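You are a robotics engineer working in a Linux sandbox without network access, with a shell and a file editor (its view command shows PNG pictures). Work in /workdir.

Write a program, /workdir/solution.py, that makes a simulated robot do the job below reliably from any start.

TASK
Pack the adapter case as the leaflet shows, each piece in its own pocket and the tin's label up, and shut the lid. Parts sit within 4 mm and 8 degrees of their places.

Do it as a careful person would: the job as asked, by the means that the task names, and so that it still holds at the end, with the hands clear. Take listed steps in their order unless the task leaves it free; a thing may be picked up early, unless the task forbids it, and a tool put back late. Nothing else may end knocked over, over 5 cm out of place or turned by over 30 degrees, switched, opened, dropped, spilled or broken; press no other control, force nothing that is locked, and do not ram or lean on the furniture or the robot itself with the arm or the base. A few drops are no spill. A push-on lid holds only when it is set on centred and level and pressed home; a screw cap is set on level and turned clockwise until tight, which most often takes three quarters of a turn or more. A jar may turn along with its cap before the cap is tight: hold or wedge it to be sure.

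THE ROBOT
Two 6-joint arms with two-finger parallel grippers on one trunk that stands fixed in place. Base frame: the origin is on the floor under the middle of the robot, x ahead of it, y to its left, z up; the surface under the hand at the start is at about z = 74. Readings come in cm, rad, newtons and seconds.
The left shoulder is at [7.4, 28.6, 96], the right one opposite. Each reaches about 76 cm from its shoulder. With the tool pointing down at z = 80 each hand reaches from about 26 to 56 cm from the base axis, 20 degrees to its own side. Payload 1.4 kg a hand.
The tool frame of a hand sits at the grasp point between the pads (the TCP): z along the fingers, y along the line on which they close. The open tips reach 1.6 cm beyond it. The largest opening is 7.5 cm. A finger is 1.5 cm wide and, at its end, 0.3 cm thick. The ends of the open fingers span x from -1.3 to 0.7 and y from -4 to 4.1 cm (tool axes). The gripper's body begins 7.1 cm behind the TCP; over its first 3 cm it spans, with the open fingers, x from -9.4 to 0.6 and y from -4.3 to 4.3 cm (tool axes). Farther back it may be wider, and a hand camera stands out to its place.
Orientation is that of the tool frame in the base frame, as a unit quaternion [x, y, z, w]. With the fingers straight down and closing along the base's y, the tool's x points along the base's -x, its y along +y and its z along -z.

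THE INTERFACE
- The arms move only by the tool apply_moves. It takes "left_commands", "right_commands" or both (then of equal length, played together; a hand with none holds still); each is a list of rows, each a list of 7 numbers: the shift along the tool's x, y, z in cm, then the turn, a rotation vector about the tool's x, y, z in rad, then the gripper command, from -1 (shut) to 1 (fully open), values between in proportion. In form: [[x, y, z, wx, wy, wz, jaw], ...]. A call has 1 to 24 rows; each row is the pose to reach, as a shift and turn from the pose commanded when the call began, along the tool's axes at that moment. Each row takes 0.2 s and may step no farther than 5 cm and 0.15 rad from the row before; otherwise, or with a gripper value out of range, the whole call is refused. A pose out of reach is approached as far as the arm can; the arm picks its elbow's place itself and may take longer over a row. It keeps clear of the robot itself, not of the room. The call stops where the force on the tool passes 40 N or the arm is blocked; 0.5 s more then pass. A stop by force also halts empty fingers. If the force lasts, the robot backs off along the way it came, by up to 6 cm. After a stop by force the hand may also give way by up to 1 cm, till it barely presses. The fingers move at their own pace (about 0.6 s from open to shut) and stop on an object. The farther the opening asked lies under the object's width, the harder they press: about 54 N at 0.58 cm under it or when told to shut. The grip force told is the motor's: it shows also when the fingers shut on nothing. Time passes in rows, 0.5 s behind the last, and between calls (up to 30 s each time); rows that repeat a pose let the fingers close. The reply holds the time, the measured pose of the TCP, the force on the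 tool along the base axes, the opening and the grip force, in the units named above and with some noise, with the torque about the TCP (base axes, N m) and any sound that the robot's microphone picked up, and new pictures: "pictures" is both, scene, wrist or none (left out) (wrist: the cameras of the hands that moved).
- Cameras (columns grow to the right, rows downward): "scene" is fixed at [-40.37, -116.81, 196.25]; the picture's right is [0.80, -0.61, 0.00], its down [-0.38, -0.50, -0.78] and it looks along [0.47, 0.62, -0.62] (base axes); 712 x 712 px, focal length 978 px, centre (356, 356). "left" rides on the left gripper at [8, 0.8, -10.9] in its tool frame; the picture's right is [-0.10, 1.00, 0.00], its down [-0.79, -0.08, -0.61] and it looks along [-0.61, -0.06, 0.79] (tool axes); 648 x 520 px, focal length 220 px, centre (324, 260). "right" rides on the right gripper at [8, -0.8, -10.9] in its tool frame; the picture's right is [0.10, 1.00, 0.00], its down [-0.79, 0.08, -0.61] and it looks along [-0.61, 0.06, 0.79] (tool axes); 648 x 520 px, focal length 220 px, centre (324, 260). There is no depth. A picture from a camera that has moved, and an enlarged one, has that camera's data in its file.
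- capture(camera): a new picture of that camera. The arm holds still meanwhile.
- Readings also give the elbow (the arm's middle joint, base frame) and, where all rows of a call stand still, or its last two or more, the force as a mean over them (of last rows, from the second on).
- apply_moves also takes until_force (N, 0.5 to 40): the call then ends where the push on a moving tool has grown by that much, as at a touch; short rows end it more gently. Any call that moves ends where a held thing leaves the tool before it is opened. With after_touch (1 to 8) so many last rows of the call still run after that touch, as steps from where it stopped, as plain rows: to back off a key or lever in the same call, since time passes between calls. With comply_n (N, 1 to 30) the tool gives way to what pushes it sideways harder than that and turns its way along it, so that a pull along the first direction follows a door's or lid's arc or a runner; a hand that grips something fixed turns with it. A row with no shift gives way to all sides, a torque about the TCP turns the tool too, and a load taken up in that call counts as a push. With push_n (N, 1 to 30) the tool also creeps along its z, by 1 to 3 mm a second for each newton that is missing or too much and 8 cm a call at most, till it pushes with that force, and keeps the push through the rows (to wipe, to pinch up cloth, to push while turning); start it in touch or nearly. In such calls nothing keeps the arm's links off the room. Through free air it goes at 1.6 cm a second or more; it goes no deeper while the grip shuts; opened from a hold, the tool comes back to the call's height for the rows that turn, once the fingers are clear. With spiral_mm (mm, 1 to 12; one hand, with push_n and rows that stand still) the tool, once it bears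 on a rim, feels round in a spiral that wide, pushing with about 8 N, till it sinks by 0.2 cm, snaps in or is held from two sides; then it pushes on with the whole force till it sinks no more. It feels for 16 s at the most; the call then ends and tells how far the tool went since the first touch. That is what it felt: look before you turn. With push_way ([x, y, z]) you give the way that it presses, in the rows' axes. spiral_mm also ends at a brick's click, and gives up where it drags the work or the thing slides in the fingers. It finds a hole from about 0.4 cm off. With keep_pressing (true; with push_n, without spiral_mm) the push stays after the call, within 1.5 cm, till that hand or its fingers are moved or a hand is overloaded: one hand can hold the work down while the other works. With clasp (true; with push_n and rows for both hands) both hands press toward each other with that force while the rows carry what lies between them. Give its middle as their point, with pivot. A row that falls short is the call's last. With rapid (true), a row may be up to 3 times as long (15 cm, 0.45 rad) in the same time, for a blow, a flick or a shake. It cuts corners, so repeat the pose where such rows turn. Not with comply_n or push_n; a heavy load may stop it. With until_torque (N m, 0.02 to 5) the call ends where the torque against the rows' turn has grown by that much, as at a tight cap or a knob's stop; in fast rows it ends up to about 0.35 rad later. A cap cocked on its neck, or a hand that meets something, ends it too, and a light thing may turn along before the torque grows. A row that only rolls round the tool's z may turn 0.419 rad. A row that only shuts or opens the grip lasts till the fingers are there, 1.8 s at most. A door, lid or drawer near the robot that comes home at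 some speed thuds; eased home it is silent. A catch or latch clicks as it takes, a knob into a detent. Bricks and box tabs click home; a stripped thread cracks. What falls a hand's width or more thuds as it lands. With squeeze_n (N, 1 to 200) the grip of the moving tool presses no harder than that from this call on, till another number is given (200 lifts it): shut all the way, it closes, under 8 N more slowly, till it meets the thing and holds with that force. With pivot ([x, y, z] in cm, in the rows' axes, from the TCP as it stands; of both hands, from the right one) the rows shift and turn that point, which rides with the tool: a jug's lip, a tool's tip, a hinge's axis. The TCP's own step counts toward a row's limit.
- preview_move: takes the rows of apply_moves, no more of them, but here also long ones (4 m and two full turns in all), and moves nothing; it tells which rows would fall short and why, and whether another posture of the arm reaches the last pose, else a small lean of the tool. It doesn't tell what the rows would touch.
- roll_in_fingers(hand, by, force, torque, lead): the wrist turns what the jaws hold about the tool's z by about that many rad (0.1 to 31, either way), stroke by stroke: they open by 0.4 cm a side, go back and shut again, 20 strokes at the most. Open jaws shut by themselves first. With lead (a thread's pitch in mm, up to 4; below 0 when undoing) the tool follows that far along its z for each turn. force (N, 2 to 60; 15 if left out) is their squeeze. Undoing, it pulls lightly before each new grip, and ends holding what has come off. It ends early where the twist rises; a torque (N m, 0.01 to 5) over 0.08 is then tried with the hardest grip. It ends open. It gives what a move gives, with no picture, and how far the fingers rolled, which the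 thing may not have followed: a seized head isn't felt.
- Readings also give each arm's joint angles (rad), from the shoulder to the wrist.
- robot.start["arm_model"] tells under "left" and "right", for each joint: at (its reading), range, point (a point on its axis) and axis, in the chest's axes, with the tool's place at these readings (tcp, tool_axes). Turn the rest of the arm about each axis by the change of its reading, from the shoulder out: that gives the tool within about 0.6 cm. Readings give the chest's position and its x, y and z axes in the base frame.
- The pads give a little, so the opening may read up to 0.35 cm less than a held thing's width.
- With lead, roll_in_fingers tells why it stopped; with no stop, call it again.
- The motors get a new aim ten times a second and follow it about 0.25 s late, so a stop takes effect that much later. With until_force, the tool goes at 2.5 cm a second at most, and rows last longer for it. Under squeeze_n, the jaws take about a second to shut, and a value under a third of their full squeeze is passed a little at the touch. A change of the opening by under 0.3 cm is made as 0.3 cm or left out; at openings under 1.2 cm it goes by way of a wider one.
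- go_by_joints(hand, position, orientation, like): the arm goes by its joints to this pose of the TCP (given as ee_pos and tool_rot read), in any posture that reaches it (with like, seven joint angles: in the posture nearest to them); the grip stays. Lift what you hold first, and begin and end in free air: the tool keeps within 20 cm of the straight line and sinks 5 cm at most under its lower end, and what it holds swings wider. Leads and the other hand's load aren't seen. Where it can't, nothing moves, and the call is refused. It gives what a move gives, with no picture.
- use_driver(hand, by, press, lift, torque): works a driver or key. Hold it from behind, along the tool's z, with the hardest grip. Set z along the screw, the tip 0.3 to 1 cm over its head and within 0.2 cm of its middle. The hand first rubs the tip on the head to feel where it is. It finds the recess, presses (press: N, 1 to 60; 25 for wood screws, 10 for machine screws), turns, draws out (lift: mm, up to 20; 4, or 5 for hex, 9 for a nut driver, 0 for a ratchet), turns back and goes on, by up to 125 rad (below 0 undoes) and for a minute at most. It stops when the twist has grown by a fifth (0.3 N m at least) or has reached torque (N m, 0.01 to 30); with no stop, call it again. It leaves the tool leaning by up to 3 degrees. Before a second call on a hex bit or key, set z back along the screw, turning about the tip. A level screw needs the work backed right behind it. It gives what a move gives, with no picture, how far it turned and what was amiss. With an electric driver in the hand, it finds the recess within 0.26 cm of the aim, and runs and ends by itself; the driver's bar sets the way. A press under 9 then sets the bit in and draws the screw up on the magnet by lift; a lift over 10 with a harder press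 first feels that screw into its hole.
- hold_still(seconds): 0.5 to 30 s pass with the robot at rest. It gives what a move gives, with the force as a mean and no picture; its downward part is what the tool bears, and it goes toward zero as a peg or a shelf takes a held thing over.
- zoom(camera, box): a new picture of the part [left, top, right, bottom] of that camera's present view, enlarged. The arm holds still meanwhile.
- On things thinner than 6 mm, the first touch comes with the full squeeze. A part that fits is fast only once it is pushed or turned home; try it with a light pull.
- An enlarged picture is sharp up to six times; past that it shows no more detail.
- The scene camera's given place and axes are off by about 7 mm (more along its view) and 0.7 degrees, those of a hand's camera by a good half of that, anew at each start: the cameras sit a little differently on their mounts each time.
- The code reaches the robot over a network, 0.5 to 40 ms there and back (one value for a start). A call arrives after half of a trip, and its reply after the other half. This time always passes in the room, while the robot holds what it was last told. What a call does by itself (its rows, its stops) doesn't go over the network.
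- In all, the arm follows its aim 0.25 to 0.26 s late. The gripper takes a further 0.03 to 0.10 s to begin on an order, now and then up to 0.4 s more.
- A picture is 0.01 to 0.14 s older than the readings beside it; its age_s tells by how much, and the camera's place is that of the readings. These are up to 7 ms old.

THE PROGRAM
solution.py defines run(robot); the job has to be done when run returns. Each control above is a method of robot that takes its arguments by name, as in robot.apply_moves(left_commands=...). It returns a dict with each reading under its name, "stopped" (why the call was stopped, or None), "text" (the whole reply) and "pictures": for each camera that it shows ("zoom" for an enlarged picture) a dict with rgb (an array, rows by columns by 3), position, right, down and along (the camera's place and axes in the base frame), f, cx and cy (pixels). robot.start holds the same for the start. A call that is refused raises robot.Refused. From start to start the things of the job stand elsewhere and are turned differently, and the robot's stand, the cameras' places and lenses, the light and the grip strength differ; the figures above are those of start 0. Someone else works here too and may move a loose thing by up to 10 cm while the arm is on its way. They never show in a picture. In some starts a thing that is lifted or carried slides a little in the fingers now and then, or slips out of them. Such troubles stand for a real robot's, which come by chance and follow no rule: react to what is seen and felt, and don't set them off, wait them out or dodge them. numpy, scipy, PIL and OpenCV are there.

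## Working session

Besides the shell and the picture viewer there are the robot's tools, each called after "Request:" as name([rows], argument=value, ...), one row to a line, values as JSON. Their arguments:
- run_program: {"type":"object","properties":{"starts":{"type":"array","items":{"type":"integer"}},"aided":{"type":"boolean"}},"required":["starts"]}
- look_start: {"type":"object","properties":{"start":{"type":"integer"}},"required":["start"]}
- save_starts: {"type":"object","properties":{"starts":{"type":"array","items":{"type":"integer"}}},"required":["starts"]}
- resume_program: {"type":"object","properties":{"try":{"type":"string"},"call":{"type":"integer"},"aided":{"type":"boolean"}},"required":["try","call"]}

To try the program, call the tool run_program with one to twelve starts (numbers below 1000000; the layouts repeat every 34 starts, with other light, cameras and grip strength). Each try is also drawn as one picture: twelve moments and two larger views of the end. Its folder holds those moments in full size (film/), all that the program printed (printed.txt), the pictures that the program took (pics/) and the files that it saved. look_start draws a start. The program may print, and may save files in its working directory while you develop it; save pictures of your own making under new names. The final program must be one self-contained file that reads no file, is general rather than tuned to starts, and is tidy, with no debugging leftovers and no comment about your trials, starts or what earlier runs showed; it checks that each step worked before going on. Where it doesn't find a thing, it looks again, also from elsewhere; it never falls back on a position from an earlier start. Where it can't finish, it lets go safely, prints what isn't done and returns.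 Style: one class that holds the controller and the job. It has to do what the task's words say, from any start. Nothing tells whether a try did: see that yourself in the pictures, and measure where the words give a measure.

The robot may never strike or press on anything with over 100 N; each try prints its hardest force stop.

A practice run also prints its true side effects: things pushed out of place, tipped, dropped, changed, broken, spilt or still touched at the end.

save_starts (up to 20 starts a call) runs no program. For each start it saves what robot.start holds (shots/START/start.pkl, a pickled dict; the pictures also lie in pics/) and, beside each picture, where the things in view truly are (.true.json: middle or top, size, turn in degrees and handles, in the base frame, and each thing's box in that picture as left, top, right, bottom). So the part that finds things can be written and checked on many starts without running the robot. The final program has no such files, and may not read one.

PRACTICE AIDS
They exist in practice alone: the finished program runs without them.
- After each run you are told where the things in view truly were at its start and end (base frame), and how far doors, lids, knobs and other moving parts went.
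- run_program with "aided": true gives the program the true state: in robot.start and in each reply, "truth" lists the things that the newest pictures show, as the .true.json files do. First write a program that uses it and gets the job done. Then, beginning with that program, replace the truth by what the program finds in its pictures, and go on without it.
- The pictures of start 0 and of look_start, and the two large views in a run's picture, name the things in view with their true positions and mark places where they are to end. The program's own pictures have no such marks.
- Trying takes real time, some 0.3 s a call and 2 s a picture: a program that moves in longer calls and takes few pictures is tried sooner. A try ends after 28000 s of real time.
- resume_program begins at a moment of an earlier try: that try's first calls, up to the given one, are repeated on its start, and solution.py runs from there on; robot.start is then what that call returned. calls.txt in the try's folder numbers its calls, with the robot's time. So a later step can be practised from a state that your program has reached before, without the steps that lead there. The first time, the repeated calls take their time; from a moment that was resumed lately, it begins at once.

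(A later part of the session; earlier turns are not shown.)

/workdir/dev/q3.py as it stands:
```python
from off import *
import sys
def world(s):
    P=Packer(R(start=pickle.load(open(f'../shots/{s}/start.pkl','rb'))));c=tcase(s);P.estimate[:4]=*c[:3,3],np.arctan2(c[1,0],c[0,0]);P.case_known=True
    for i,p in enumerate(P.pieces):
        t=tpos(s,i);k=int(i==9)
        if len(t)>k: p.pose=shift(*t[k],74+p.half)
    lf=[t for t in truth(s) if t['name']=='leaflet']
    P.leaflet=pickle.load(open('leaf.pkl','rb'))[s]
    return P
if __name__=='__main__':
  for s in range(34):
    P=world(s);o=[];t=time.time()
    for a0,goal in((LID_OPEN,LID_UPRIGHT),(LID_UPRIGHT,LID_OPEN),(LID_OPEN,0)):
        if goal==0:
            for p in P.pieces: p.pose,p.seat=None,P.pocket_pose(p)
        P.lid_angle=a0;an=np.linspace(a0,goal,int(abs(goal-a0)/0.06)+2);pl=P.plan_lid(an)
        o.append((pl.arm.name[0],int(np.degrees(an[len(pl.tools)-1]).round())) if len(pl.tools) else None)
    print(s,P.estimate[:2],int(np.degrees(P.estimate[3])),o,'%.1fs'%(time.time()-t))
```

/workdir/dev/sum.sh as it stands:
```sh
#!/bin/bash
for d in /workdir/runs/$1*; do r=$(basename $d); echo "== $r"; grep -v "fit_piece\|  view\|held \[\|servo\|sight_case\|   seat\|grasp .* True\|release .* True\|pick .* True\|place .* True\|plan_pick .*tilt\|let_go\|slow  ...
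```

Request:
run_program(starts=[228,240,241,251,255,256,257,258])

```text
start 228: the program ran to its end; ended at 829 s after 442 calls; force stops 0; side effects: none; picture: runs/037_start228/film.png
truly, at the start (base frame, cm): adapter case middle [61.4, 19.7, 75.3], turned 155.0 degrees; large pilot ring middle [40.6, 17.4, 75.1], turned -87.0 degrees; large drive hub middle [26.5, 49.8, 76.1], turned 116.0 degrees; small pilot ring middle [29.3, 36.3, 75.1], turned 160.0 degrees; small drive hub middle [60.8, 35.4, 75.9], turned -152.0 degrees; red injector sleeve middle [36.4, 2.4, 75.6], turned -14.0 degrees; yellow injector sleeve middle [53.5, -19.5, 75.6], turned -138.0 degrees; purple injector sleeve middle [29.4, -14.0, 75.6], turned 29.0 degrees; blue injector sleeve middle [31.9, -8.7, 75.6], turned -55.0 degrees; brass adapter middle [32.6, -3.6, 76.1], turned -176.0 degrees; brass adapter middle [51.5, -6.3, 76.1], turned -34.0 degrees; seal tin middle [48.0, 44.0, 75.3], turned 17.0 degrees; adapter case lid middle [56.3, 8.6, 83.3], turned to 105.0 degrees (shut 0.0, open 105.0)
truly, at the end (base frame, cm): adapter case middle [61.5, 19.7, 75.3], turned 155.0 degrees; large pilot ring middle [66.4, 14.1, 76.1], turned -104.0 degrees; large drive hub middle [66.3, 14.2, 77.1], turned 24.0 degrees; small pilot ring middle [69.2, 20.2, 76.1], turned 108.0 degrees; red injector sleeve middle [61.1, 15.9, 76.4], turned 7.0 degrees; yellow injector sleeve middle [58.3, 17.2, 76.4], turned -125.0 degrees; purple injector sleeve middle [55.2, 18.6, 76.4], turned 79.0 degrees; blue injector sleeve middle [51.9, 20.1, 76.4], turned -23.0 degrees; brass adapter middle [61.3, 23.7, 76.9], turned -133.0 degrees; brass adapter middle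 [64.3, 22.4, 76.9], turned -21.0 degrees; seal tin middle [56.3, 25.9, 76.3], turned -1.0 degrees; o-ring carton middle [36.5, -49.5, 74.8], turned -96.0 degrees; brown mailer left inner wall middle [33.0, -61.9, 74.1], turned to -0.0 degrees (shut 90.0, open 0.0); nozzle carton middle [45.5, -49.5, 74.9], turned -82.0 degrees; brown mailer left wall top middle [33.0, -65.0, 74.1], turned to -0.0 degrees (shut 90.0, open 0.0); brown mailer left outer wall middle [33.0, -68.3, 74.1], turned to -0.0 degrees (shut 90.0, open 0.0)
truly, parts that move: adapter case lid turns from 0 (shut) to 105 (open) degrees: 105 at the start, -0 to 105 on the way, -0 at the end; brown mailer left inner wall turns from 90 (shut) to 0 (open) degrees: -0 at the start, -0 to -0 on the way, -0 at the end; brown mailer left wall top turns from 90 (shut) to 0 (open) degrees: -0 at the start, -0 to -0 on the way, -0 at the end; brown mailer left lid wing turns from 90 (shut) to 0 (open) degrees: 0 at the start, 0 to 0 on the way, 0 at the end; brown mailer left outer wall turns from 90 (shut) to 0 (open) degrees: -0 at the start, -0 to -0 on the way, -0 at the end

start 240: the program ran to its end; ended at 922 s after 519 calls; force stops 0; side effects: none; picture: runs/037_start240/film.png
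truly, at the start (base frame, cm): adapter case middle [34.0, 3.5, 75.3], turned -175.0 degrees; large pilot ring middle [46.0, 19.4, 75.1], turned 94.0 degrees; large drive hub middle [31.6, 35.9, 76.1], turned -14.0 degrees; small pilot ring middle [56.3, 6.9, 75.1], turned -45.0 degrees; small drive hub middle [27.0, 21.0, 75.9], turned -81.0 degrees; red injector sleeve middle [30.3, -26.5, 75.6], turned -51.0 degrees; yellow injector sleeve middle [57.9, -8.1, 75.6], turned 111.0 degrees; purple injector sleeve middle [51.5, -27.9, 75.6], turned 68.0 degrees; blue injector sleeve middle [32.9, -34.2, 75.6], turned -81.0 degrees; brass adapter middle [43.7, -24.3, 76.1], turned 174.0 degrees; brass adapter middle [40.6, -18.1, 76.1], turned -128.0 degrees; seal tin middle [37.8, 17.3, 75.3], turned -105.0 degrees; adapter case lid middle [35.2, -8.6, 83.3], turned to 105.0 degrees (shut 0.0, open 105.0)
truly, at the end (base frame, cm): adapter case middle [34.0, 3.5, 75.3], turned -175.0 degrees; large pilot ring middle [41.0, 1.2, 76.1], turned 145.0 degrees; large drive hub middle [41.0, 1.2, 77.1], turned -31.0 degrees; small pilot ring middle [40.5, 7.9, 76.1], turned -55.0 degrees; small drive hub middle [40.4, 7.9, 76.9], turned -83.0 degrees; blue injector sleeve middle [25.5, -0.8, 76.4], turned -65.0 degrees; seal tin middle [26.3, 6.3, 76.3], turned 170.0 degrees; red square plug middle [34.0, 62.3, 74.8], turned 180.0 degrees; green square plug middle [39.0, 62.3, 74.8], turned 180.0 degrees; o-ring carton middle [36.5, -64.5, 74.8], turned -96.0 degrees; nozzle carton middle [45.5, -64.5, 74.9], turned -82.0 degrees; brown mailer left inner wall middle [33.0, -76.9, 74.1], turned to -0.0 degrees (shut 90.0, open 0.0); brown mailer left wall top middle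 [33.0, -80.0, 74.1], turned to -0.0 degrees (shut 90.0, open 0.0)
truly, parts that move: adapter case lid turns from 0 (shut) to 105 (open) degrees: 105 at the start, -0 to 105 on the way, -0 at the end; brown mailer left inner wall turns from 90 (shut) to 0 (open) degrees: -0 at the start, -0 to -0 on the way, -0 at the end; brown mailer left wall top turns from 90 (shut) to 0 (open) degrees: -0 at the start, -0 to -0 on the way, -0 at the end

start 241: the program ran to its end; ended at 627 s after 337 calls; force stops 0; side effects: none; picture: runs/037_start241/film.png
truly, at the start (base frame, cm): adapter case middle [38.9, 10.5, 75.3], turned -101.0 degrees; large pilot ring middle [43.7, 45.3, 75.1], turned 156.0 degrees; large drive hub middle [41.8, 32.3, 76.1], turned 60.0 degrees; small pilot ring middle [59.2, 29.7, 75.1], turned -110.0 degrees; small drive hub middle [28.1, 26.6, 75.9], turned -83.0 degrees; red injector sleeve middle [22.2, 8.4, 75.6], turned 88.0 degrees; yellow injector sleeve middle [40.7, -9.2, 75.6], turned -65.0 degrees; purple injector sleeve middle [49.1, -22.8, 75.6], turned -177.0 degrees; blue injector sleeve middle [25.1, -15.8, 75.6], turned -30.0 degrees; brass adapter middle [41.1, -27.9, 76.1], turned -154.0 degrees; brass adapter middle [39.7, -18.1, 76.1], turned -85.0 degrees; seal tin middle [26.0, -7.3, 75.3], turned 63.0 degrees; adapter case lid middle [50.9, 8.2, 83.3], turned to 105.0 degrees (shut 0.0, open 105.0); o-ring carton middle [36.5, -54.5, 74.8], turned -96.0 degrees; nozzle carton middle [45.5, -54.5, 74.9], turned -82.0 degrees; brown mailer left inner wall middle [33.0, -66.9, 74.1], turned to -0.0 degrees (shut 90.0, open 0.0)
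truly, at the end (base frame, cm): adapter case middle [38.9, 10.5, 75.3], turned -101.0 degrees; large pilot ring middle [43.2, 16.7, 76.1], turned -30.0 degrees; large drive hub middle [43.2, 16.7, 77.1], turned -48.0 degrees; small drive hub middle [36.5, 17.9, 76.9], turned -93.0 degrees; red injector sleeve middle [42.7, 11.0, 76.4], turned 15.0 degrees; yellow injector sleeve middle [42.1, 7.9, 76.4], turned -38.0 degrees; purple injector sleeve middle [41.5, 4.6, 76.4], turned -106.0 degrees; blue injector sleeve middle [40.8, 1.0, 76.4], turned -9.0 degrees; brass adapter middle [35.1, 9.4, 76.9], turned -82.0 degrees; brass adapter middle [35.7, 12.5, 76.9], turned -43.0 degrees; seal tin middle [34.2, 3.8, 76.3], turned 45.0 degrees; o-ring carton middle [36.5, -54.5, 74.8], turned -96.0 degrees; nozzle carton middle [45.5, -54.5, 74.9], turned -82.0 degrees; brown mailer left inner wall middle [33.0, -66.9, 74.1], turned to -0.0 degrees (shut 90.0, open 0.0); yellow square plug middle [24.0, 72.3, 74.8], turned 180.0 degrees; blue square plug middle [29.0, 72.3, 74.8], turned 180.0 degrees
truly, parts that move: adapter case lid turns from 0 (shut) to 105 (open) degrees: 105 at the start, -0 to 105 on the way, -0 at the end; brown mailer left inner wall turns from 90 (shut) to 0 (open) degrees: -0 at the start, -0 to -0 on the way, -0 at the end; brown mailer left wall top turns from 90 (shut) to 0 (open) degrees: -0 at the start, -0 to -0 on the way, -0 at the end

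start 251: the program ran to its end; ended at 615 s after 334 calls; force stops 0; side effects: none; picture: runs/037_start251/film.png
truly, at the start (base frame, cm): adapter case middle [42.6, 6.2, 75.3], turned -178.0 degrees; large pilot ring middle [47.6, 38.7, 75.1], turned 83.0 degrees; large drive hub middle [39.3, 35.2, 76.1], turned -115.0 degrees; small pilot ring middle [26.3, 24.4, 75.1], turned 111.0 degrees; small drive hub middle [59.1, 26.1, 75.9], turned -62.0 degrees; red injector sleeve middle [37.2, 21.6, 75.6], turned -52.0 degrees; yellow injector sleeve middle [43.5, -13.2, 75.6], turned -110.0 degrees; purple injector sleeve middle [54.4, -20.5, 75.6], turned 48.0 degrees; blue injector sleeve middle [23.9, -6.8, 75.6], turned 162.0 degrees; brass adapter middle [31.7, -28.7, 76.1], turned 170.0 degrees; brass adapter middle [42.4, -25.3, 76.1], turned 96.0 degrees; seal tin middle [27.6, 35.0, 75.3], turned 71.0 degrees; adapter case lid middle [43.0, -6.0, 83.3], turned to 105.0 degrees (shut 0.0, open 105.0); leaflet middle [73.0, -19.0, 87.3], turned -81.0 degrees; o-ring carton middle [36.5, -54.5, 74.8], turned -96.0 degrees; nozzle carton middle [45.5, -54.5, 74.9], turned -82.0 degrees
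truly, at the end (base frame, cm): adapter case middle [42.6, 6.2, 75.3], turned -178.0 degrees; large pilot ring middle [49.5, 3.5, 76.1], turned -7.0 degrees; large drive hub middle [49.4, 3.5, 77.1], turned -127.0 degrees; small pilot ring middle [49.3, 10.2, 76.1], turned 68.0 degrees; small drive hub middle [49.2, 10.2, 76.9], turned -60.0 degrees; red injector sleeve middle [43.9, 2.7, 76.4], turned -43.0 degrees; blue injector sleeve middle [33.8, 2.3, 76.4], turned 94.0 degrees; brass adapter middle [40.7, 9.8, 76.9], turned 180.0 degrees; brass adapter middle [43.8, 9.9, 76.9], turned 135.0 degrees; seal tin middle [35.0, 9.4, 76.3], turned 28.0 degrees; o-ring carton middle [36.5, -54.5, 74.8], turned -96.0 degrees; nozzle carton middle [45.5, -54.5, 74.9], turned -82.0 degrees; brown mailer left inner wall middle [33.0, -66.9, 74.1], turned to -0.0 degrees (shut 90.0, open 0.0); brown mailer left wall top middle [33.0, -70.0, 74.1], turned to -0.0 degrees (shut 90.0, open 0.0); brown mailer left outer wall middle [33.0, -73.3, 74.1], turned to -0.0 degrees (shut 90.0, open 0.0); brown mailer left front ear middle [25.1, -74.3, 74.1], turned to -0.0 degrees (shut 90.0, open 0.0)
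truly, parts that move: adapter case lid turns from 0 (shut) to 105 (open) degrees: 105 at the start, -0 to 105 on the way, -0 at the end; brown mailer left inner wall turns from 90 (shut) to 0 (open) degrees: -0 at the start, -0 to -0 on the way, -0 at the end; brown mailer left wall top turns from 90 (shut) to 0 (open) degrees: -0 at the start, -0 to -0 on the way, -0 at the end; brown mailer left outer wall turns from 90 (shut) to 0 (open) degrees: -0 at the start, -0 to -0 on the way, -0 at the end; brown mailer left front ear turns from 90 (shut) to 0 (open) degrees: -0 at the start, -0 to -0 on the way, -0 at the end

start 255: the program ran to its end; ended at 659 s after 351 calls; force stops 0; side effects: none; picture: runs/037_start255/film.png
truly, at the start (base frame, cm): adapter case middle [36.0, 3.8, 75.3], turned 125.0 degrees; large pilot ring middle [53.5, 42.2, 75.1], turned 23.0 degrees; large drive hub middle [28.6, 33.3, 76.1], turned -74.0 degrees; small pilot ring middle [49.8, 30.1, 75.1], turned -4.0 degrees; small drive hub middle [42.9, 37.6, 75.9], turned -59.0 degrees; red injector sleeve middle [53.0, -3.7, 75.6], turned 78.0 degrees; yellow injector sleeve middle [44.0, -24.3, 75.6], turned -90.0 degrees; purple injector sleeve middle [45.7, -15.1, 75.6], turned -5.0 degrees; blue injector sleeve middle [56.7, -11.0, 75.6], turned 96.0 degrees; brass adapter middle [40.2, -21.1, 76.1], turned 94.0 degrees; brass adapter middle [34.9, -18.0, 76.1], turned -155.0 degrees; seal tin middle [34.8, 24.4, 75.3], turned 136.0 degrees; adapter case lid middle [26.1, -3.2, 83.3], turned to 105.0 degrees (shut 0.0, open 105.0)
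truly, at the end (base frame, cm): adapter case middle [36.0, 3.8, 75.3], turned 125.0 degrees; large pilot ring middle [37.5, -3.4, 76.1], turned 44.0 degrees; large drive hub middle [37.5, -3.4, 77.1], turned -128.0 degrees; small pilot ring middle [42.9, 0.5, 76.1], turned -29.0 degrees; small drive hub middle [42.9, 0.5, 76.9], turned -91.0 degrees; yellow injector sleeve middle [32.0, 3.3, 76.4], turned 6.0 degrees; purple injector sleeve middle [30.1, 6.0, 76.4], turned 75.0 degrees; brass adapter middle [39.8, 4.8, 76.9], turned 129.0 degrees; seal tin middle [34.6, 12.0, 76.3], turned 81.0 degrees; o-ring carton middle [36.5, -54.5, 74.8], turned -96.0 degrees; nozzle carton middle [45.5, -54.5, 74.9], turned -82.0 degrees; brown mailer left inner wall middle [33.0, -66.9, 74.1], turned to -0.0 degrees (shut 90.0, open 0.0); yellow square plug middle [24.0, 72.3, 74.8], turned 180.0 degrees; blue square plug middle [29.0, 72.3, 74.8], turned 180.0 degrees; brown mailer left wall top middle [33.0, -70.0, 74.1], turned to -0.0 degrees (shut 90.0, open 0.0); red square plug middle [34.0, 72.3, 74.8], turned 180.0 degrees
truly, parts that move: adapter case lid turns from 0 (shut) to 105 (open) degrees: 105 at the start, -0 to 105 on the way, -0 at the end; brown mailer left inner wall turns from 90 (shut) to 0 (open) degrees: -0 at the start, -0 to -0 on the way, -0 at the end; brown mailer left wall top turns from 90 (shut) to 0 (open) degrees: -0 at the start, -0 to -0 on the way, -0 at the end

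start 256: the program ran to its end; ended at 619 s after 326 calls; force stops 0; side effects: none; picture: runs/037_start256/film.png
truly, at the start (base frame, cm): adapter case middle [39.1, 4.5, 75.3], turned -80.0 degrees; large pilot ring middle [35.7, 33.9, 75.1], turned 63.0 degrees; large drive hub middle [24.8, 19.6, 76.1], turned 61.0 degrees; small pilot ring middle [20.1, 5.9, 75.1], turned 3.0 degrees; small drive hub middle [47.8, 30.2, 75.9], turned 159.0 degrees; red injector sleeve middle [39.4, -14.0, 75.6], turned -5.0 degrees; yellow injector sleeve middle [25.5, -13.8, 75.6], turned -136.0 degrees; purple injector sleeve middle [38.0, -39.6, 75.6], turned -130.0 degrees; blue injector sleeve middle [33.8, -14.9, 75.6], turned -112.0 degrees; brass adapter middle [25.7, -7.4, 76.1], turned -113.0 degrees; brass adapter middle [19.8, -24.3, 76.1], turned 152.0 degrees; seal tin middle [26.6, 34.5, 75.3], turned -117.0 degrees; adapter case lid middle [51.1, 6.6, 83.3], turned to 105.0 degrees (shut 0.0, open 105.0); leaflet middle [66.4, -20.8, 87.3], turned -84.0 degrees
truly, at the end (base frame, cm): adapter case middle [39.1, 4.5, 75.3], turned -80.0 degrees; large pilot ring middle [40.9, 11.8, 76.1], turned -53.0 degrees; large drive hub middle [40.9, 11.8, 77.1], turned 34.0 degrees; small pilot ring middle [34.2, 10.6, 76.1], turned -77.0 degrees; small drive hub middle [34.2, 10.5, 76.9], turned 123.0 degrees; red injector sleeve middle [42.4, 6.2, 76.4], turned 60.0 degrees; yellow injector sleeve middle [43.0, 3.2, 76.4], turned -146.0 degrees; purple injector sleeve middle [43.5, -0.1, 76.4], turned -19.0 degrees; blue injector sleeve middle [44.2, -3.7, 76.4], turned -133.0 degrees; brass adapter middle [35.8, 2.1, 76.9],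 turned -133.0 degrees; brass adapter middle [35.2, 5.2, 76.9], turned -61.0 degrees; seal tin middle [36.9, -3.4, 76.3], turned 148.0 degrees; o-ring carton middle [31.5, -59.5, 74.8], turned -96.0 degrees; nozzle carton middle [40.5, -59.5, 74.9], turned -82.0 degrees; brown mailer left inner wall middle [28.0, -71.9, 74.1], turned to -0.0 degrees (shut 90.0, open 0.0); brown mailer left wall top middle [28.0, -75.0, 74.1], turned to -0.0 degrees (shut 90.0, open 0.0)
truly, parts that move: adapter case lid turns from 0 (shut) to 105 (open) degrees: 105 at the start, -0 to 105 on the way, -0 at the end; brown mailer left inner wall turns from 90 (shut) to 0 (open) degrees: -0 at the start, -0 to -0 on the way, -0 at the end; brown mailer left wall top turns from 90 (shut) to 0 (open) degrees: -0 at the start, -0 to -0 on the way, -0 at the end

start 257: the program ran to its end; ended at 730 s after 407 calls; force stops 0; side effects: none; picture: runs/037_start257/film.png
truly, at the start (base frame, cm): adapter case middle [34.9, -2.5, 75.3], turned 72.0 degrees; large pilot ring middle [25.2, 27.1, 75.1], turned -13.0 degrees; large drive hub middle [46.2, 31.1, 76.1], turned 81.0 degrees; small pilot ring middle [51.8, -11.3, 75.1], turned 173.0 degrees; small drive hub middle [36.8, 27.1, 75.9], turned -165.0 degrees; red injector sleeve middle [46.1, -43.3, 75.6], turned 83.0 degrees; yellow injector sleeve middle [40.5, -39.9, 75.6], turned 51.0 degrees; purple injector sleeve middle [31.8, -25.5, 75.6], turned -145.0 degrees; blue injector sleeve middle [40.3, -20.4, 75.6], turned -26.0 degrees; brass adapter middle [22.6, -20.9, 76.1], turned -42.0 degrees; brass adapter middle [59.8, -6.0, 76.1], turned -28.0 degrees; seal tin middle [58.4, 9.4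, 75.3], turned -18.0 degrees; blue square plug middle [29.0, 57.3, 74.8], turned 180.0 degrees; red square plug middle [34.0, 57.3, 74.8], turned 180.0 degrees; yellow square plug middle [24.0, 57.3, 74.8], turned 180.0 degrees; green square plug middle [39.0, 57.3, 74.8], turned 180.0 degrees
truly, at the end (base frame, cm): adapter case middle [34.9, -2.5, 75.3], turned 72.0 degrees; large pilot ring middle [30.0, -8.0, 76.1], turned -39.0 degrees; large drive hub middle [30.0, -7.9, 77.1], turned 56.0 degrees; small pilot ring middle [36.3, -10.1, 76.1], turned -175.0 degrees; small drive hub middle [36.3, -10.1, 76.9], turned 147.0 degrees; brass adapter middle [38.0, -5.0, 76.9], turned -7.0 degrees; seal tin middle [40.5, 3.4, 76.3], turned -44.0 degrees; yellow square plug middle [24.0, 57.3, 74.8], turned 180.0 degrees; blue square plug middle [29.0, 57.3, 74.8], turned 180.0 degrees; red square plug middle [34.0, 57.3, 74.8], turned 180.0 degrees; green square plug middle [39.0, 57.3, 74.8], turned 180.0 degrees; nozzle carton middle [45.5, -69.5, 74.9], turned -82.0 degrees
truly, parts that move: adapter case lid turns from 0 (shut) to 105 (open) degrees: 105 at the start, -0 to 105 on the way, -0 at the end

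start 258: the program ran to its end; ended at 676 s after 362 calls; force stops 0; side effects: none; picture: runs/037_start258/film.png
truly, at the start (base frame, cm): adapter case middle [53.0, 18.6, 75.3], turned 167.0 degrees; large pilot ring middle [28.7, 49.0, 75.1], turned -24.0 degrees; large drive hub middle [29.1, 18.7, 76.1], turned 88.0 degrees; small pilot ring middle [22.7, 34.7, 75.1], turned 102.0 degrees; small drive hub middle [30.1, 37.2, 75.9], turned -50.0 degrees; red injector sleeve middle [34.8, 10.2, 75.6], turned 3.0 degrees; yellow injector sleeve middle [24.1, 11.2, 75.6], turned 13.0 degrees; purple injector sleeve middle [22.7, -12.3, 75.6], turned 102.0 degrees; blue injector sleeve middle [41.4, -18.7, 75.6], turned 31.0 degrees; brass adapter middle [27.6, 25.3, 76.1], turned 139.0 degrees; brass adapter middle [25.9, 6.4, 76.1], turned -41.0 degrees; seal tin middle [39.8, 35.2, 75.3], turned 115.0 degrees; adapter case lid middle [50.2, 6.8, 83.3], turned to 105.0 degrees (shut 0.0, open 105.0); blue square plug middle [29.0, 77.3, 74.8], turned 180.0 degrees; yellow square plug middle [24.0, 77.3, 74.8], turned 180.0 degrees; red square plug middle [34.0, 77.3, 74.8], turned 180.0 degrees
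truly, at the end (base frame, cm): adapter case middle [53.0, 18.6, 75.3], turned 167.0 degrees; large pilot ring middle [59.0, 14.1, 76.1], turned 23.0 degrees; large drive hub middle [23.3, 23.7, 76.2], turned 88.0 degrees; small pilot ring middle [60.4, 20.7, 76.1], turned -91.0 degrees; small drive hub middle [60.3, 20.7, 76.9], turned -100.0 degrees; red injector sleeve middle [53.4, 14.8, 76.4], turned 6.0 degrees; yellow injector sleeve middle [50.4, 15.5, 76.4], turned 68.0 degrees; purple injector sleeve middle [47.0, 16.3, 76.4], turned 158.0 degrees; blue injector sleeve middle [43.5, 17.1, 76.4], turned 64.0 degrees; brass adapter middle [55.1, 21.8, 76.9], turned 37.0 degrees; brass adapter middle [52.0, 22.5, 76.9], turned 6.0 degrees; seal tin middle [46.5, 23.6, 76.3], turned 94.0 degrees; o-ring carton middle [36.5, -49.5, 74.8], turned -96.0 degrees; nozzle carton middle [45.5, -49.5, 74.9], turned -82.0 degrees; brown mailer left inner wall middle [33.0, -61.9, 74.1], turned to -0.0 degrees (shut 90.0, open 0.0); brown mailer left wall top middle [33.0, -65.0, 74.1], turned to -0.0 degrees (shut 90.0, open 0.0)
truly, parts that move: adapter case lid turns from 0 (shut) to 105 (open) degrees: 105 at the start, 105 to 105 on the way, 105 at the end; brown mailer left inner wall turns from 90 (shut) to 0 (open) degrees: -0 at the start, -0 to -0 on the way, -0 at the end; brown mailer left wall top turns from 90 (shut) to 0 (open) degrees: -0 at the start, -0 to -0 on the way, -0 at the end; brown mailer left front ear turns from 90 (shut) to 0 (open) degrees: -0 at the start, -0 to -0 on the way, -0 at the end; brown mailer left outer wall turns from 90 (shut) to 0 (open) degrees: -0 at the start, -0 to -0 on the way, -0 at the end
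Not done: large hub not packed, lid not shut
```

```bash
cd /workdir/dev; ./sum.sh 037 45
```

```text
== 037_start228
survey [] True 152.5s
pick ['second adapter'] False 20.2s
find_case_again ['right'] True 14.5s
pick_out ['second adapter'] ('0.36', ([ 35.7, -51.3, 74.3]), '0.08') 15.0s
pick_out ['second adapter'] ('0.00', False, False) 8.6s
pick_out ['second adapter'] ('0.61', ([32.3, -3. , 76. ]), '1.00') 2.9s
search ['second adapter'] True 56.1s
inspect [] True 26.5s
plan_lid [] ('left', 30, 32, (30.87)) 0.8s
sight_lid [] (None, (105.0)) 0.3s
!! 820.1 apply_moves None ['heard: click']
sight_lid [] (None, (0.0)) 0.5s
swing_lid [] True 44.1s
shut_lid [] True 44.1s
peak MB 331 cpu 141.642736
== 037_start240
pick_out ['tin'] ('0.00', False, False) 0.2s
pick_out ['tin'] ('0.00', False, False) 0.1s
pick_out ['tin'] ('0.00', False, False) 0.2s
pick_out ['tin'] ('0.00', False, False) 0.1s
pick_out ['tin'] ('0.67', ([37.6, 18.1, 75.7]), '1.00') 2.3s
search ['tin'] True 104.4s
survey [] True 253.4s
!! 598.9 apply_moves stopped in row 5 (right hand): the held thing left the tool; the commanded pose is n
pick ['second adapter'] False 24.4s
find_case_again ['right'] True 9.8s
pick_out ['second adapter'] ('0.72', ([ 40.5, -18.6, 76. ]), '1.00') 4.3s
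search ['second adapter'] True 13.6s
!! 631.8 apply_moves stopped in row 5 (right hand): the held thing left the tool; the commanded pose is n
pick ['second adapter'] False 32.1s
find_case_again ['right'] True 10.8s
pick_out ['second adapter'] ('0.44', ([ 38.9, -22.6, 74.9]), '-0.00') 14.2s
pick_out ['second adapter'] ('0.58', ([ 38.5, -22.7, 74.2]), '-0.02') 3.8s
search ['second adapter'] True 35.4s
plan_pick ['second adapter'] None 0.0s
fetch_from_behind_lid ['second adapter'] False 0.0s
plan_drag ['second adapter'] (-inf, None) 0.1s
drag_case ['second adapter'] False 0.1s
pick_out ['second adapter'] ('0.54', ([ 38.7, -22.4, 74.7]), '-0.02') 3.6s
search ['second adapter'] True 17.6s
plan_rest ['right'] ('tilt 1', ([ 38., -20., 75.]), 'up 0.00') 0.1s
!! 687.2 apply_moves stopped in row 9 (right hand): the held thing left the tool; the commanded pose is n
engage ['right'] False 5.4s
set_down ['right'] False 5.5s
place ['right'] False 5.5s
pick_out ['second adapter'] ('0.51', ([ 41.5, -20.2, 74.6]), '-0.01') 3.9s
search ['second adapter'] True 10.2s
plan_rest ['right'] ('tilt 2', ([ 42., -20., 75.]), 'up 0.00') 0.1s
set_down ['right'] True 17.2s
plan_rest ['right'] ('tilt 31', ([ 42., -24., 75.]), 'up -0.00') 0.1s
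set_down ['right'] True 12.7s
plan_rest ['right'] ('tilt 61', ([ 42. , -24. , 76.1]), 'up 1.00') 0.3s
set_down ['right'] True 21.1s
inspect [] True 33.3s
plan_lid [] ('left', 30, 32, (30.96)) 1.4s
sight_lid [] (None, (105.0)) 0.5s
!! 912.1 apply_moves None ['heard: click']
sight_lid [] (None, (0.0)) 0.5s
swing_lid [] True 54.3s
shut_lid [] True 54.3s
peak MB 323 cpu 168.697642
== 037_start241
pick_out ['tin'] ('0.00', False, False) 1.9s
pick_out ['tin'] ('0.69', ([25.9, -7.9, 75.6]), '1.00') 1.8s
search ['tin'] True 33.4s
survey [] True 149.5s
pick ['large ring'] False 11.0s
find_case_again ['left'] True 6.1s
pick_out ['large ring'] ('0.72', ([37.2, 38. , 74.9]), '1.00') 2.6s
search ['large ring'] True 10.4s
inspect [] True 43.4s
plan_lid [] ('left', 30, 32, (30.96)) 1.9s
sight_lid [] (None, (105.0)) 0.4s
!! 618.0 apply_moves None ['heard: click']
sight_lid [] (None, (0.0)) 0.4s
swing_lid [] True 62.5s
shut_lid [] True 62.5s
peak MB 302 cpu 106.321483
== 037_start251
survey [] True 135.0s
inspect [] True 32.2s
plan_lid [] ('left', 30, 32, (30.82)) 1.2s
sight_lid [] (None, (105.0)) 0.3s
!! 603.2 apply_moves None ['heard: click']
sight_lid [] (None, (0.0)) 0.5s
swing_lid [] True 50.7s
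shut_lid [] True 50.7s
peak MB 294 cpu 104.04267
== 037_start255
survey [] True 109.4s
inspect [] True 44.3s
plan_lid [] ('left', 30, 32, (31.17)) 1.6s
sight_lid [] (None, (105.0)) 0.3s
!! 647.4 apply_moves None ['heard: click']
sight_lid [] (None, (0.0)) 0.4s
swing_lid [] True 65.3s
shut_lid [] True 65.3s
peak MB 263 cpu 101.887974
== 037_start256
survey [] True 87.0s
inspect [] True 34.8s
plan_lid [] ('left', 30, 32, (30.96)) 1.1s
sight_lid [] (None, (105.0)) 0.4s
!! 609.2 apply_moves None ['heard: click']
sight_lid [] (None, (0.0)) 0.3s
swing_lid [] True 52.4s
shut_lid [] True 52.4s
peak MB 259 cpu 96.05562
== 037_start257
survey [] True 121.6s
pick ['large hub'] False 11.9s
find_case_again ['left'] True 5.1s
pick_out ['large hub'] ('0.71', ([41.8, 25.2, 75.9]), '1.00') 4.3s
search ['large hub'] True 11.6s
!! 465.9 apply_moves stopped in row 3 (right hand): the held thing left the tool; the commanded pose is n
sight_over_pocket ['right'] None 0.0s
place ['right'] False 13.5s
inspect [] True 14.5s
!! 502.9 apply_moves stopped in row 5 (right hand): the held thing left the tool; the commanded pose is n
pick ['second adapter'] False 24.9s
find_case_again ['right'] True 6.2s
pick_out ['second adapter'] ('0.49', ([ 24. , -25.1, 75.1]), '0.02') 3.4s
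search ['second adapter'] True 15.1s
plan_rest ['right'] ('tilt 27', ([ 26. , -28. , 74.9]), 'up 0.00') 0.1s
set_down ['right'] True 19.0s
plan_rest ['right'] ('tilt 56', ([ 30. , -28. , 76.1]), 'up 1.00') 0.3s
set_down ['right'] True 20.8s
inspect [] True 32.2s
plan_lid [] ('right', 30, 32, (30.26)) 1.1s
sight_lid [] (None, (105.0)) 0.4s
!! 721.9 apply_moves None ['heard: click']
sight_lid [] (None, (0.0)) 0.4s
swing_lid [] True 46.0s
shut_lid [] True 46.0s
peak MB 271 cpu 132.277364
== 037_start258
survey [] True 144.6s
!! 188.7 apply_moves stopped in row 6 (left hand): the held thing left the tool; the commanded pose is no
engage ['left'] False 4.9s
place ['left'] False 4.9s
pick_out ['large hub'] ('0.61', ([23.5, 23.4, 76.1]), '0.00') 11.1s
search ['large hub'] True 18.4s
plan_pick ['large hub'] None 0.0s
fetch_from_behind_lid ['large hub'] False 0.0s
plan_drag ['large hub'] (-inf, None) 0.3s
drag_case ['large hub'] False 0.3s
pick_out ['large hub'] ('0.65', ([23.5, 23.4, 76.1]), '-0.02') 6.2s
search ['large hub'] True 14.0s
plan_pick ['large hub'] None 0.0s
fetch_from_behind_lid ['large hub'] False 0.0s
plan_drag ['large hub'] (-inf, None) 0.5s
drag_case ['large hub'] False 0.5s
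pick_out ['large hub'] ('0.65', ([23.5, 23.3, 76.1]), '-0.02') 7.5s
search ['large hub'] True 15.6s
plan_pick ['large hub'] None 0.0s
fetch_from_behind_lid ['large hub'] False 0.0s
plan_drag ['large hub'] (-inf, None) 0.4s
drag_case ['large hub'] False 0.4s
plan_pick ['large hub'] None 0.0s
fetch_from_behind_lid ['large hub'] False 0.0s
plan_drag ['large hub'] (-inf, None) 0.3s
drag_case ['large hub'] False 0.3s
pick_out ['large hub'] ('0.65', ([23.4, 23.3, 76.1]), '-0.02') 7.2s
search ['large hub'] True 13.8s
plan_pick ['large hub'] None 0.0s
fetch_from_behind_lid ['large hub'] False 0.0s
plan_drag ['large hub'] (-inf, None) 0.4s
drag_case ['large hub'] False 0.4s
pick_out ['large hub'] ('0.65', ([23.5, 23.3, 76.1]), '-0.02') 7.1s
search ['large hub'] True 15.6s
plan_pick ['large hub'] None 0.0s
fetch_from_behind_lid ['large hub'] False 0.0s
plan_drag ['large hub'] (-inf, None) 0.4s
drag_case ['large hub'] False 0.4s
plan_pick ['large hub'] None 0.0s
fetch_from_behind_lid ['large hub'] False 0.0s
plan_drag ['large hub'] (-inf, None) 0.4s
drag_case ['large hub'] False 0.4s
pick_out ['large hub'] ('0.64', ([23.5, 23.3, 76.1]), '-0.02') 6.4s
search ['large hub'] True 15.5s
plan_pick ['large hub'] None 0.0s
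```

View /workdir/runs/037_start258/film.png

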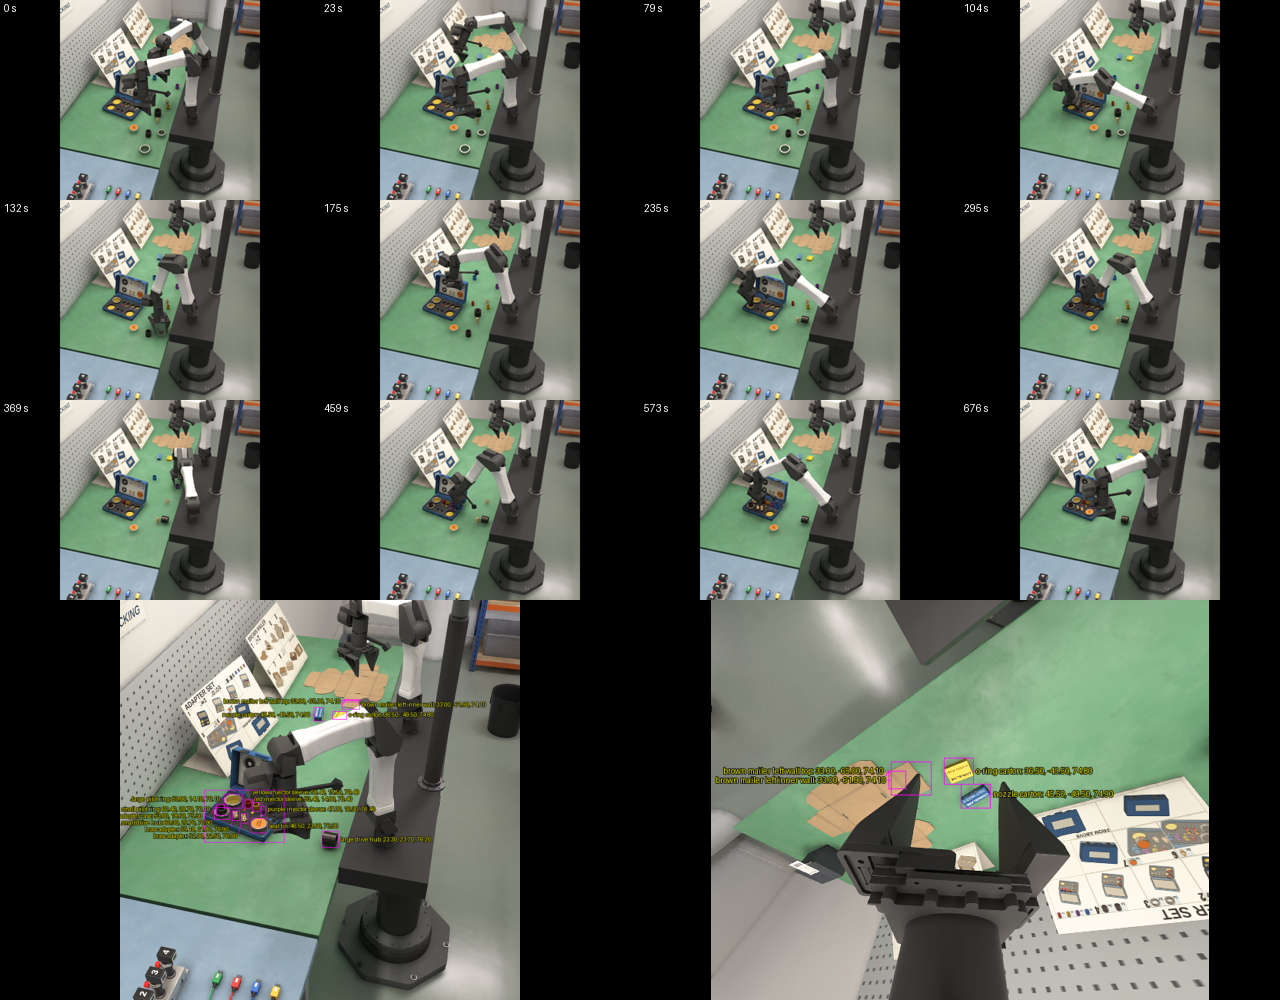

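```bash
cd /workdir/dev; cat lg.py | head -40; cat q4.py; grep -n "large hub" ../runs/037_start258/trace.txt | head -30; tail -12 ../runs/037_start258/trace.txt
```

```text
from off import *
import sys,copy
def openrun(run):
    run=glob.glob(f'../runs/{run}*')[0] if '/' not in run else run
    s=int(run.split('start')[1]);L=pickle.load(open(run+'/log.pkl','rb'));return s,L
def restore(s,d):
    P=Packer(R(start=pickle.load(open(f'../shots/{s%34}/start.pkl','rb'))));P.log=lambda *a:None
    arm=P.arms[d['arm']=='right'];arm.mount=d['mount'];arm.home,arm.home_point=d['home'];arm.q=d['q'];arm.opening=d['opening'];arm.gain=d['gain']
    P.estimate=d['est'].copy();P.covariance=d['cov'].copy();P.leaflet=d['leaflet'];P.lid_angle=d['lid'];P.case_known=d['known'];arm.case_views=3*d['known']
    old=hasattr(d['pieces'][0],'bore')
    for p,o in zip(P.pieces,d["pieces"]): p.pose,p.seat=[None if x is None else x@shift(0,0,p.half*old) for x in (o.pose,o.seat)]
    by={p.name:p for p in P.pieces}
    if d['held']: arm.held=R(piece=by[d['held'][0]],pose=d['held'][1]@shift(0,0,by[d['held'][0]].half*old))
    raw=cv2.imdecode(d['png'],1);v=P.develop(arm,np.split(raw,raw.shape[1]//648,1),d['f'],d['centre']);v.raw=raw;v.field=edge_field(v.rgb)
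    return P,v,by.get(d['piece'])
def draw(P,v,im,pose,outline,col=(0,0,255)):
    for e in outline(inv(pose)[:3,3]):
        for u in P.project(v,pose,e.points):
            if abs(u).max()<5000: cv2.circle(im,tuple(np.round(u).astype(int)),2,col,-1)
def show(items,cols=4,size=(432,347),out='m0.png',over=True):
    ims=[];lab=[]
    for run,ks in items:
        s,L=openrun(run)
        for k in ks:
            d=L[k];P,v,p=restore(s,d);im=v.raw[...,::-1].copy();fb=inv(P.camera(v))
            if over:
                if P.case_known: draw(P,v,im,fb@P.case(),P.case_outline,(255,0,255))
                for q in P.pieces:
                    pose=inv(P.mount(v.arm))@v.arm.held.pose if v.arm.held and v.arm.held.piece is q else None if P.place_of(q) is None else fb@P.place_of(q)
                    if pose is not None and (q is p or p is None): draw(P,v,im,pose,lambda e:P.piece_outline(q,e))
            ims.append(im);lab.append(f"{s}:{k} {d['tag']} {d['piece']}")
    mont(ims,cols,out,size,lab)
if __name__=='__main__':
    a=sys.argv[1:];kw={}
    if a[0]=='-n': kw['over']=False;a=a[1:]
    if a[0]=='-w': kw.update(cols=2,size=(864,347));a=a[1:]
    if a[0]=='-b': kw.update(cols=3,size=(600,481));a=a[1:]
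    show([(r,eval('np.r_['+k+']')) for r,k in zip(a[::2],a[1::2])],**kw)
from q3 import *
# feasibility of all picks and routes with true places
for s in eval(sys.argv[1]):
    P=world(s);o=[];t=time.time();slow=0
    for a in P.arms: a.q=P.solve(a,shift(26,-44*a.side,100)@pointing_down(-0.6*a.side,0))
    def go(arm,pose,what):
        global slow
        ot=P.other(arm);pk=P.solve(ot,shift(26,-44*ot.side,100)@pointing_down(-0.6*ot.side,0))
        t=time.time()
        if norm(ot.q-pk)>0.01:
            if P.route(ot,pk) is None: o.append('NOPARK')
            ot.q=pk
        q0=arm.q;g=P.solve(arm,pose);r=P.route(arm,g);arm.q=g;slow=max(slow,time.time()-t)
        if r is None:
            o.append('NOROUTE-'+what)
            if len(sys.argv)>2:
                for q in (q0,g):
                    pts,rr=P.balls(arm,q,arm.opening if arm.held else (arm.jaw+1)*3.75,arm.held)
                    out={'table':pts[:,2]-TABLE,'case':box_gap(pts,P.case(),*CASE_BOX),'shelf':box_gap(pts,np.eye(4),*SHELF_BOX)-1.8,'leaf':99+rr if P.leaflet is None else box_gap(pts,P.leaflet,*LEAFLET_BOX)-1,'lid':P.lid_gap(pts,P.lid())}
                    for p in P.pieces:
                        if P.place_of(p) is not None: out[p.name]=piece_gap(pts,P.place_of(p),p)
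                    res={k:(float((g_-rr).min().round(2)),int((g_-rr).argmin())) for k,g_ in out.items()}
                    print(q.round(2),P.frames(arm,q)[-1][:3,3].round(1),sorted(res.items(),key=lambda x:x[1][0])[:3],len(rr))
    for i,p in enumerate(P.pieces):
        if p.pose is None: o.append('?');p.seat=P.pocket_pose(p);continue
        pl=P.plan_pick(p);tag=''
        if pl is None:
            P.lid_angle=LID_UPRIGHT;pl=P.plan_pick(p,False);tag='L'
        if pl is None: o.append('FAIL%d'%i)
        else:
            arm=pl.arm;arm.jaw=2*P.span(p,pl.pose)/7.5-1;go(arm,shift(0,0,3.2)@pl.tool,'pick%d'%i)
            grip=inv(pl.tool)@pl.pose;arm.held=R(piece=p,pose=grip);arm.opening=2*p.radius;p.pose=None
            m,tl=P.at_pocket(arm,p,inv(grip)[None],True)
            if np.isinf(m[0]) or tag: tag+='R'
            else: go(arm,shift(0,0,3.2)@tl[0],'place%d'%i)
            arm.held=None;arm.jaw=2*min(2*p.radius+0.5,7.5)/7.5-1
            o.append('%s%d%s'%(arm.name[0],round(np.degrees(np.arccos(-pl.tool[2,2]))),tag))
            if tag: arm.q=P.solve(arm,shift(26,-44*arm.side,100)@pointing_down(-0.6*arm.side,0))
        P.lid_angle=LID_OPEN;p.pose=None;p.seat=P.pocket_pose(p)
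    print(s,' '.join(o),'%.0fs slow %.1f'%(time.time()-t,slow),flush=True)
90:   plan_pick ['large hub'] ('left', 'tilt 22', array([28.9, 18.5, 78. ])) 0.3s
91:  view 28 pick large hub left 178.9
92:   fit_piece ['large hub'] 0.64 0.2s
93:   fit_piece ['large hub'] 0.64 0.2s
94:  view 29 pick large hub left 182.6
95:   fit_piece ['large hub'] 0.68 0.6s
96:   fit_piece ['large hub'] 0.68 0.4s
97:   grasp ['left', 'large hub'] True 2.2s
98:  view 30 check_hold large hub left 186.3
99:   fit_piece ['large hub'] 0.58 0.2s
101:   pick ['large hub'] True 22.0s
105:  view 31 wide large hub left 193.6
106:  view 32 pick large hub left 193.6
107:   fit_piece ['large hub'] 0.35 0.2s
108:   fit_piece ['large hub'] 0.07 0.2s
109:   fit_piece ['large hub'] 0.51 0.2s
110:   fit_piece ['large hub'] 0.41 0.2s
111:   fit_piece ['large hub'] 0.14 0.2s
112:   fit_piece ['large hub'] 0.26 0.2s
113:   fit_piece ['large hub'] 0.29 0.2s
114:   fit_piece ['large hub'] 0.29 0.2s
115:   fit_piece ['large hub'] 0.07 0.2s
116:   fit_piece ['large hub'] 0.61 0.2s
117:   pick_out ['large hub'] ('0.61', array([23.5, 23.4, 76.1]), '0.00') 11.1s
118:   search ['large hub'] True 18.4s
119:   plan_pick ['large hub'] None 0.0s
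120:   fetch_from_behind_lid ['large hub'] False 0.0s
121:   plan_drag ['large hub'] (-inf, None) 0.3s
122:   drag_case ['large hub'] False 0.3s
123:  view 33 wide large hub left 202.6
   fit_piece ['large hub'] 0.52 0.2s
   fit_piece ['large hub'] 0.21 0.3s
   fit_piece ['large hub'] 0.65 0.3s
   pick_out ['large hub'] ('0.65', array([23.5, 23.3, 76.1]), '-0.02') 6.1s
   search ['large hub'] True 14.3s
   plan_pick ['large hub'] None 0.0s
   fetch_from_behind_lid ['large hub'] False 0.0s
   plan_drag ['large hub'] (-inf, None) 0.4s
   drag_case ['large hub'] False 0.4s
   let_go [] None 0.0s
   let_go [] None 0.0s
peak MB 313 cpu 139.262981
```

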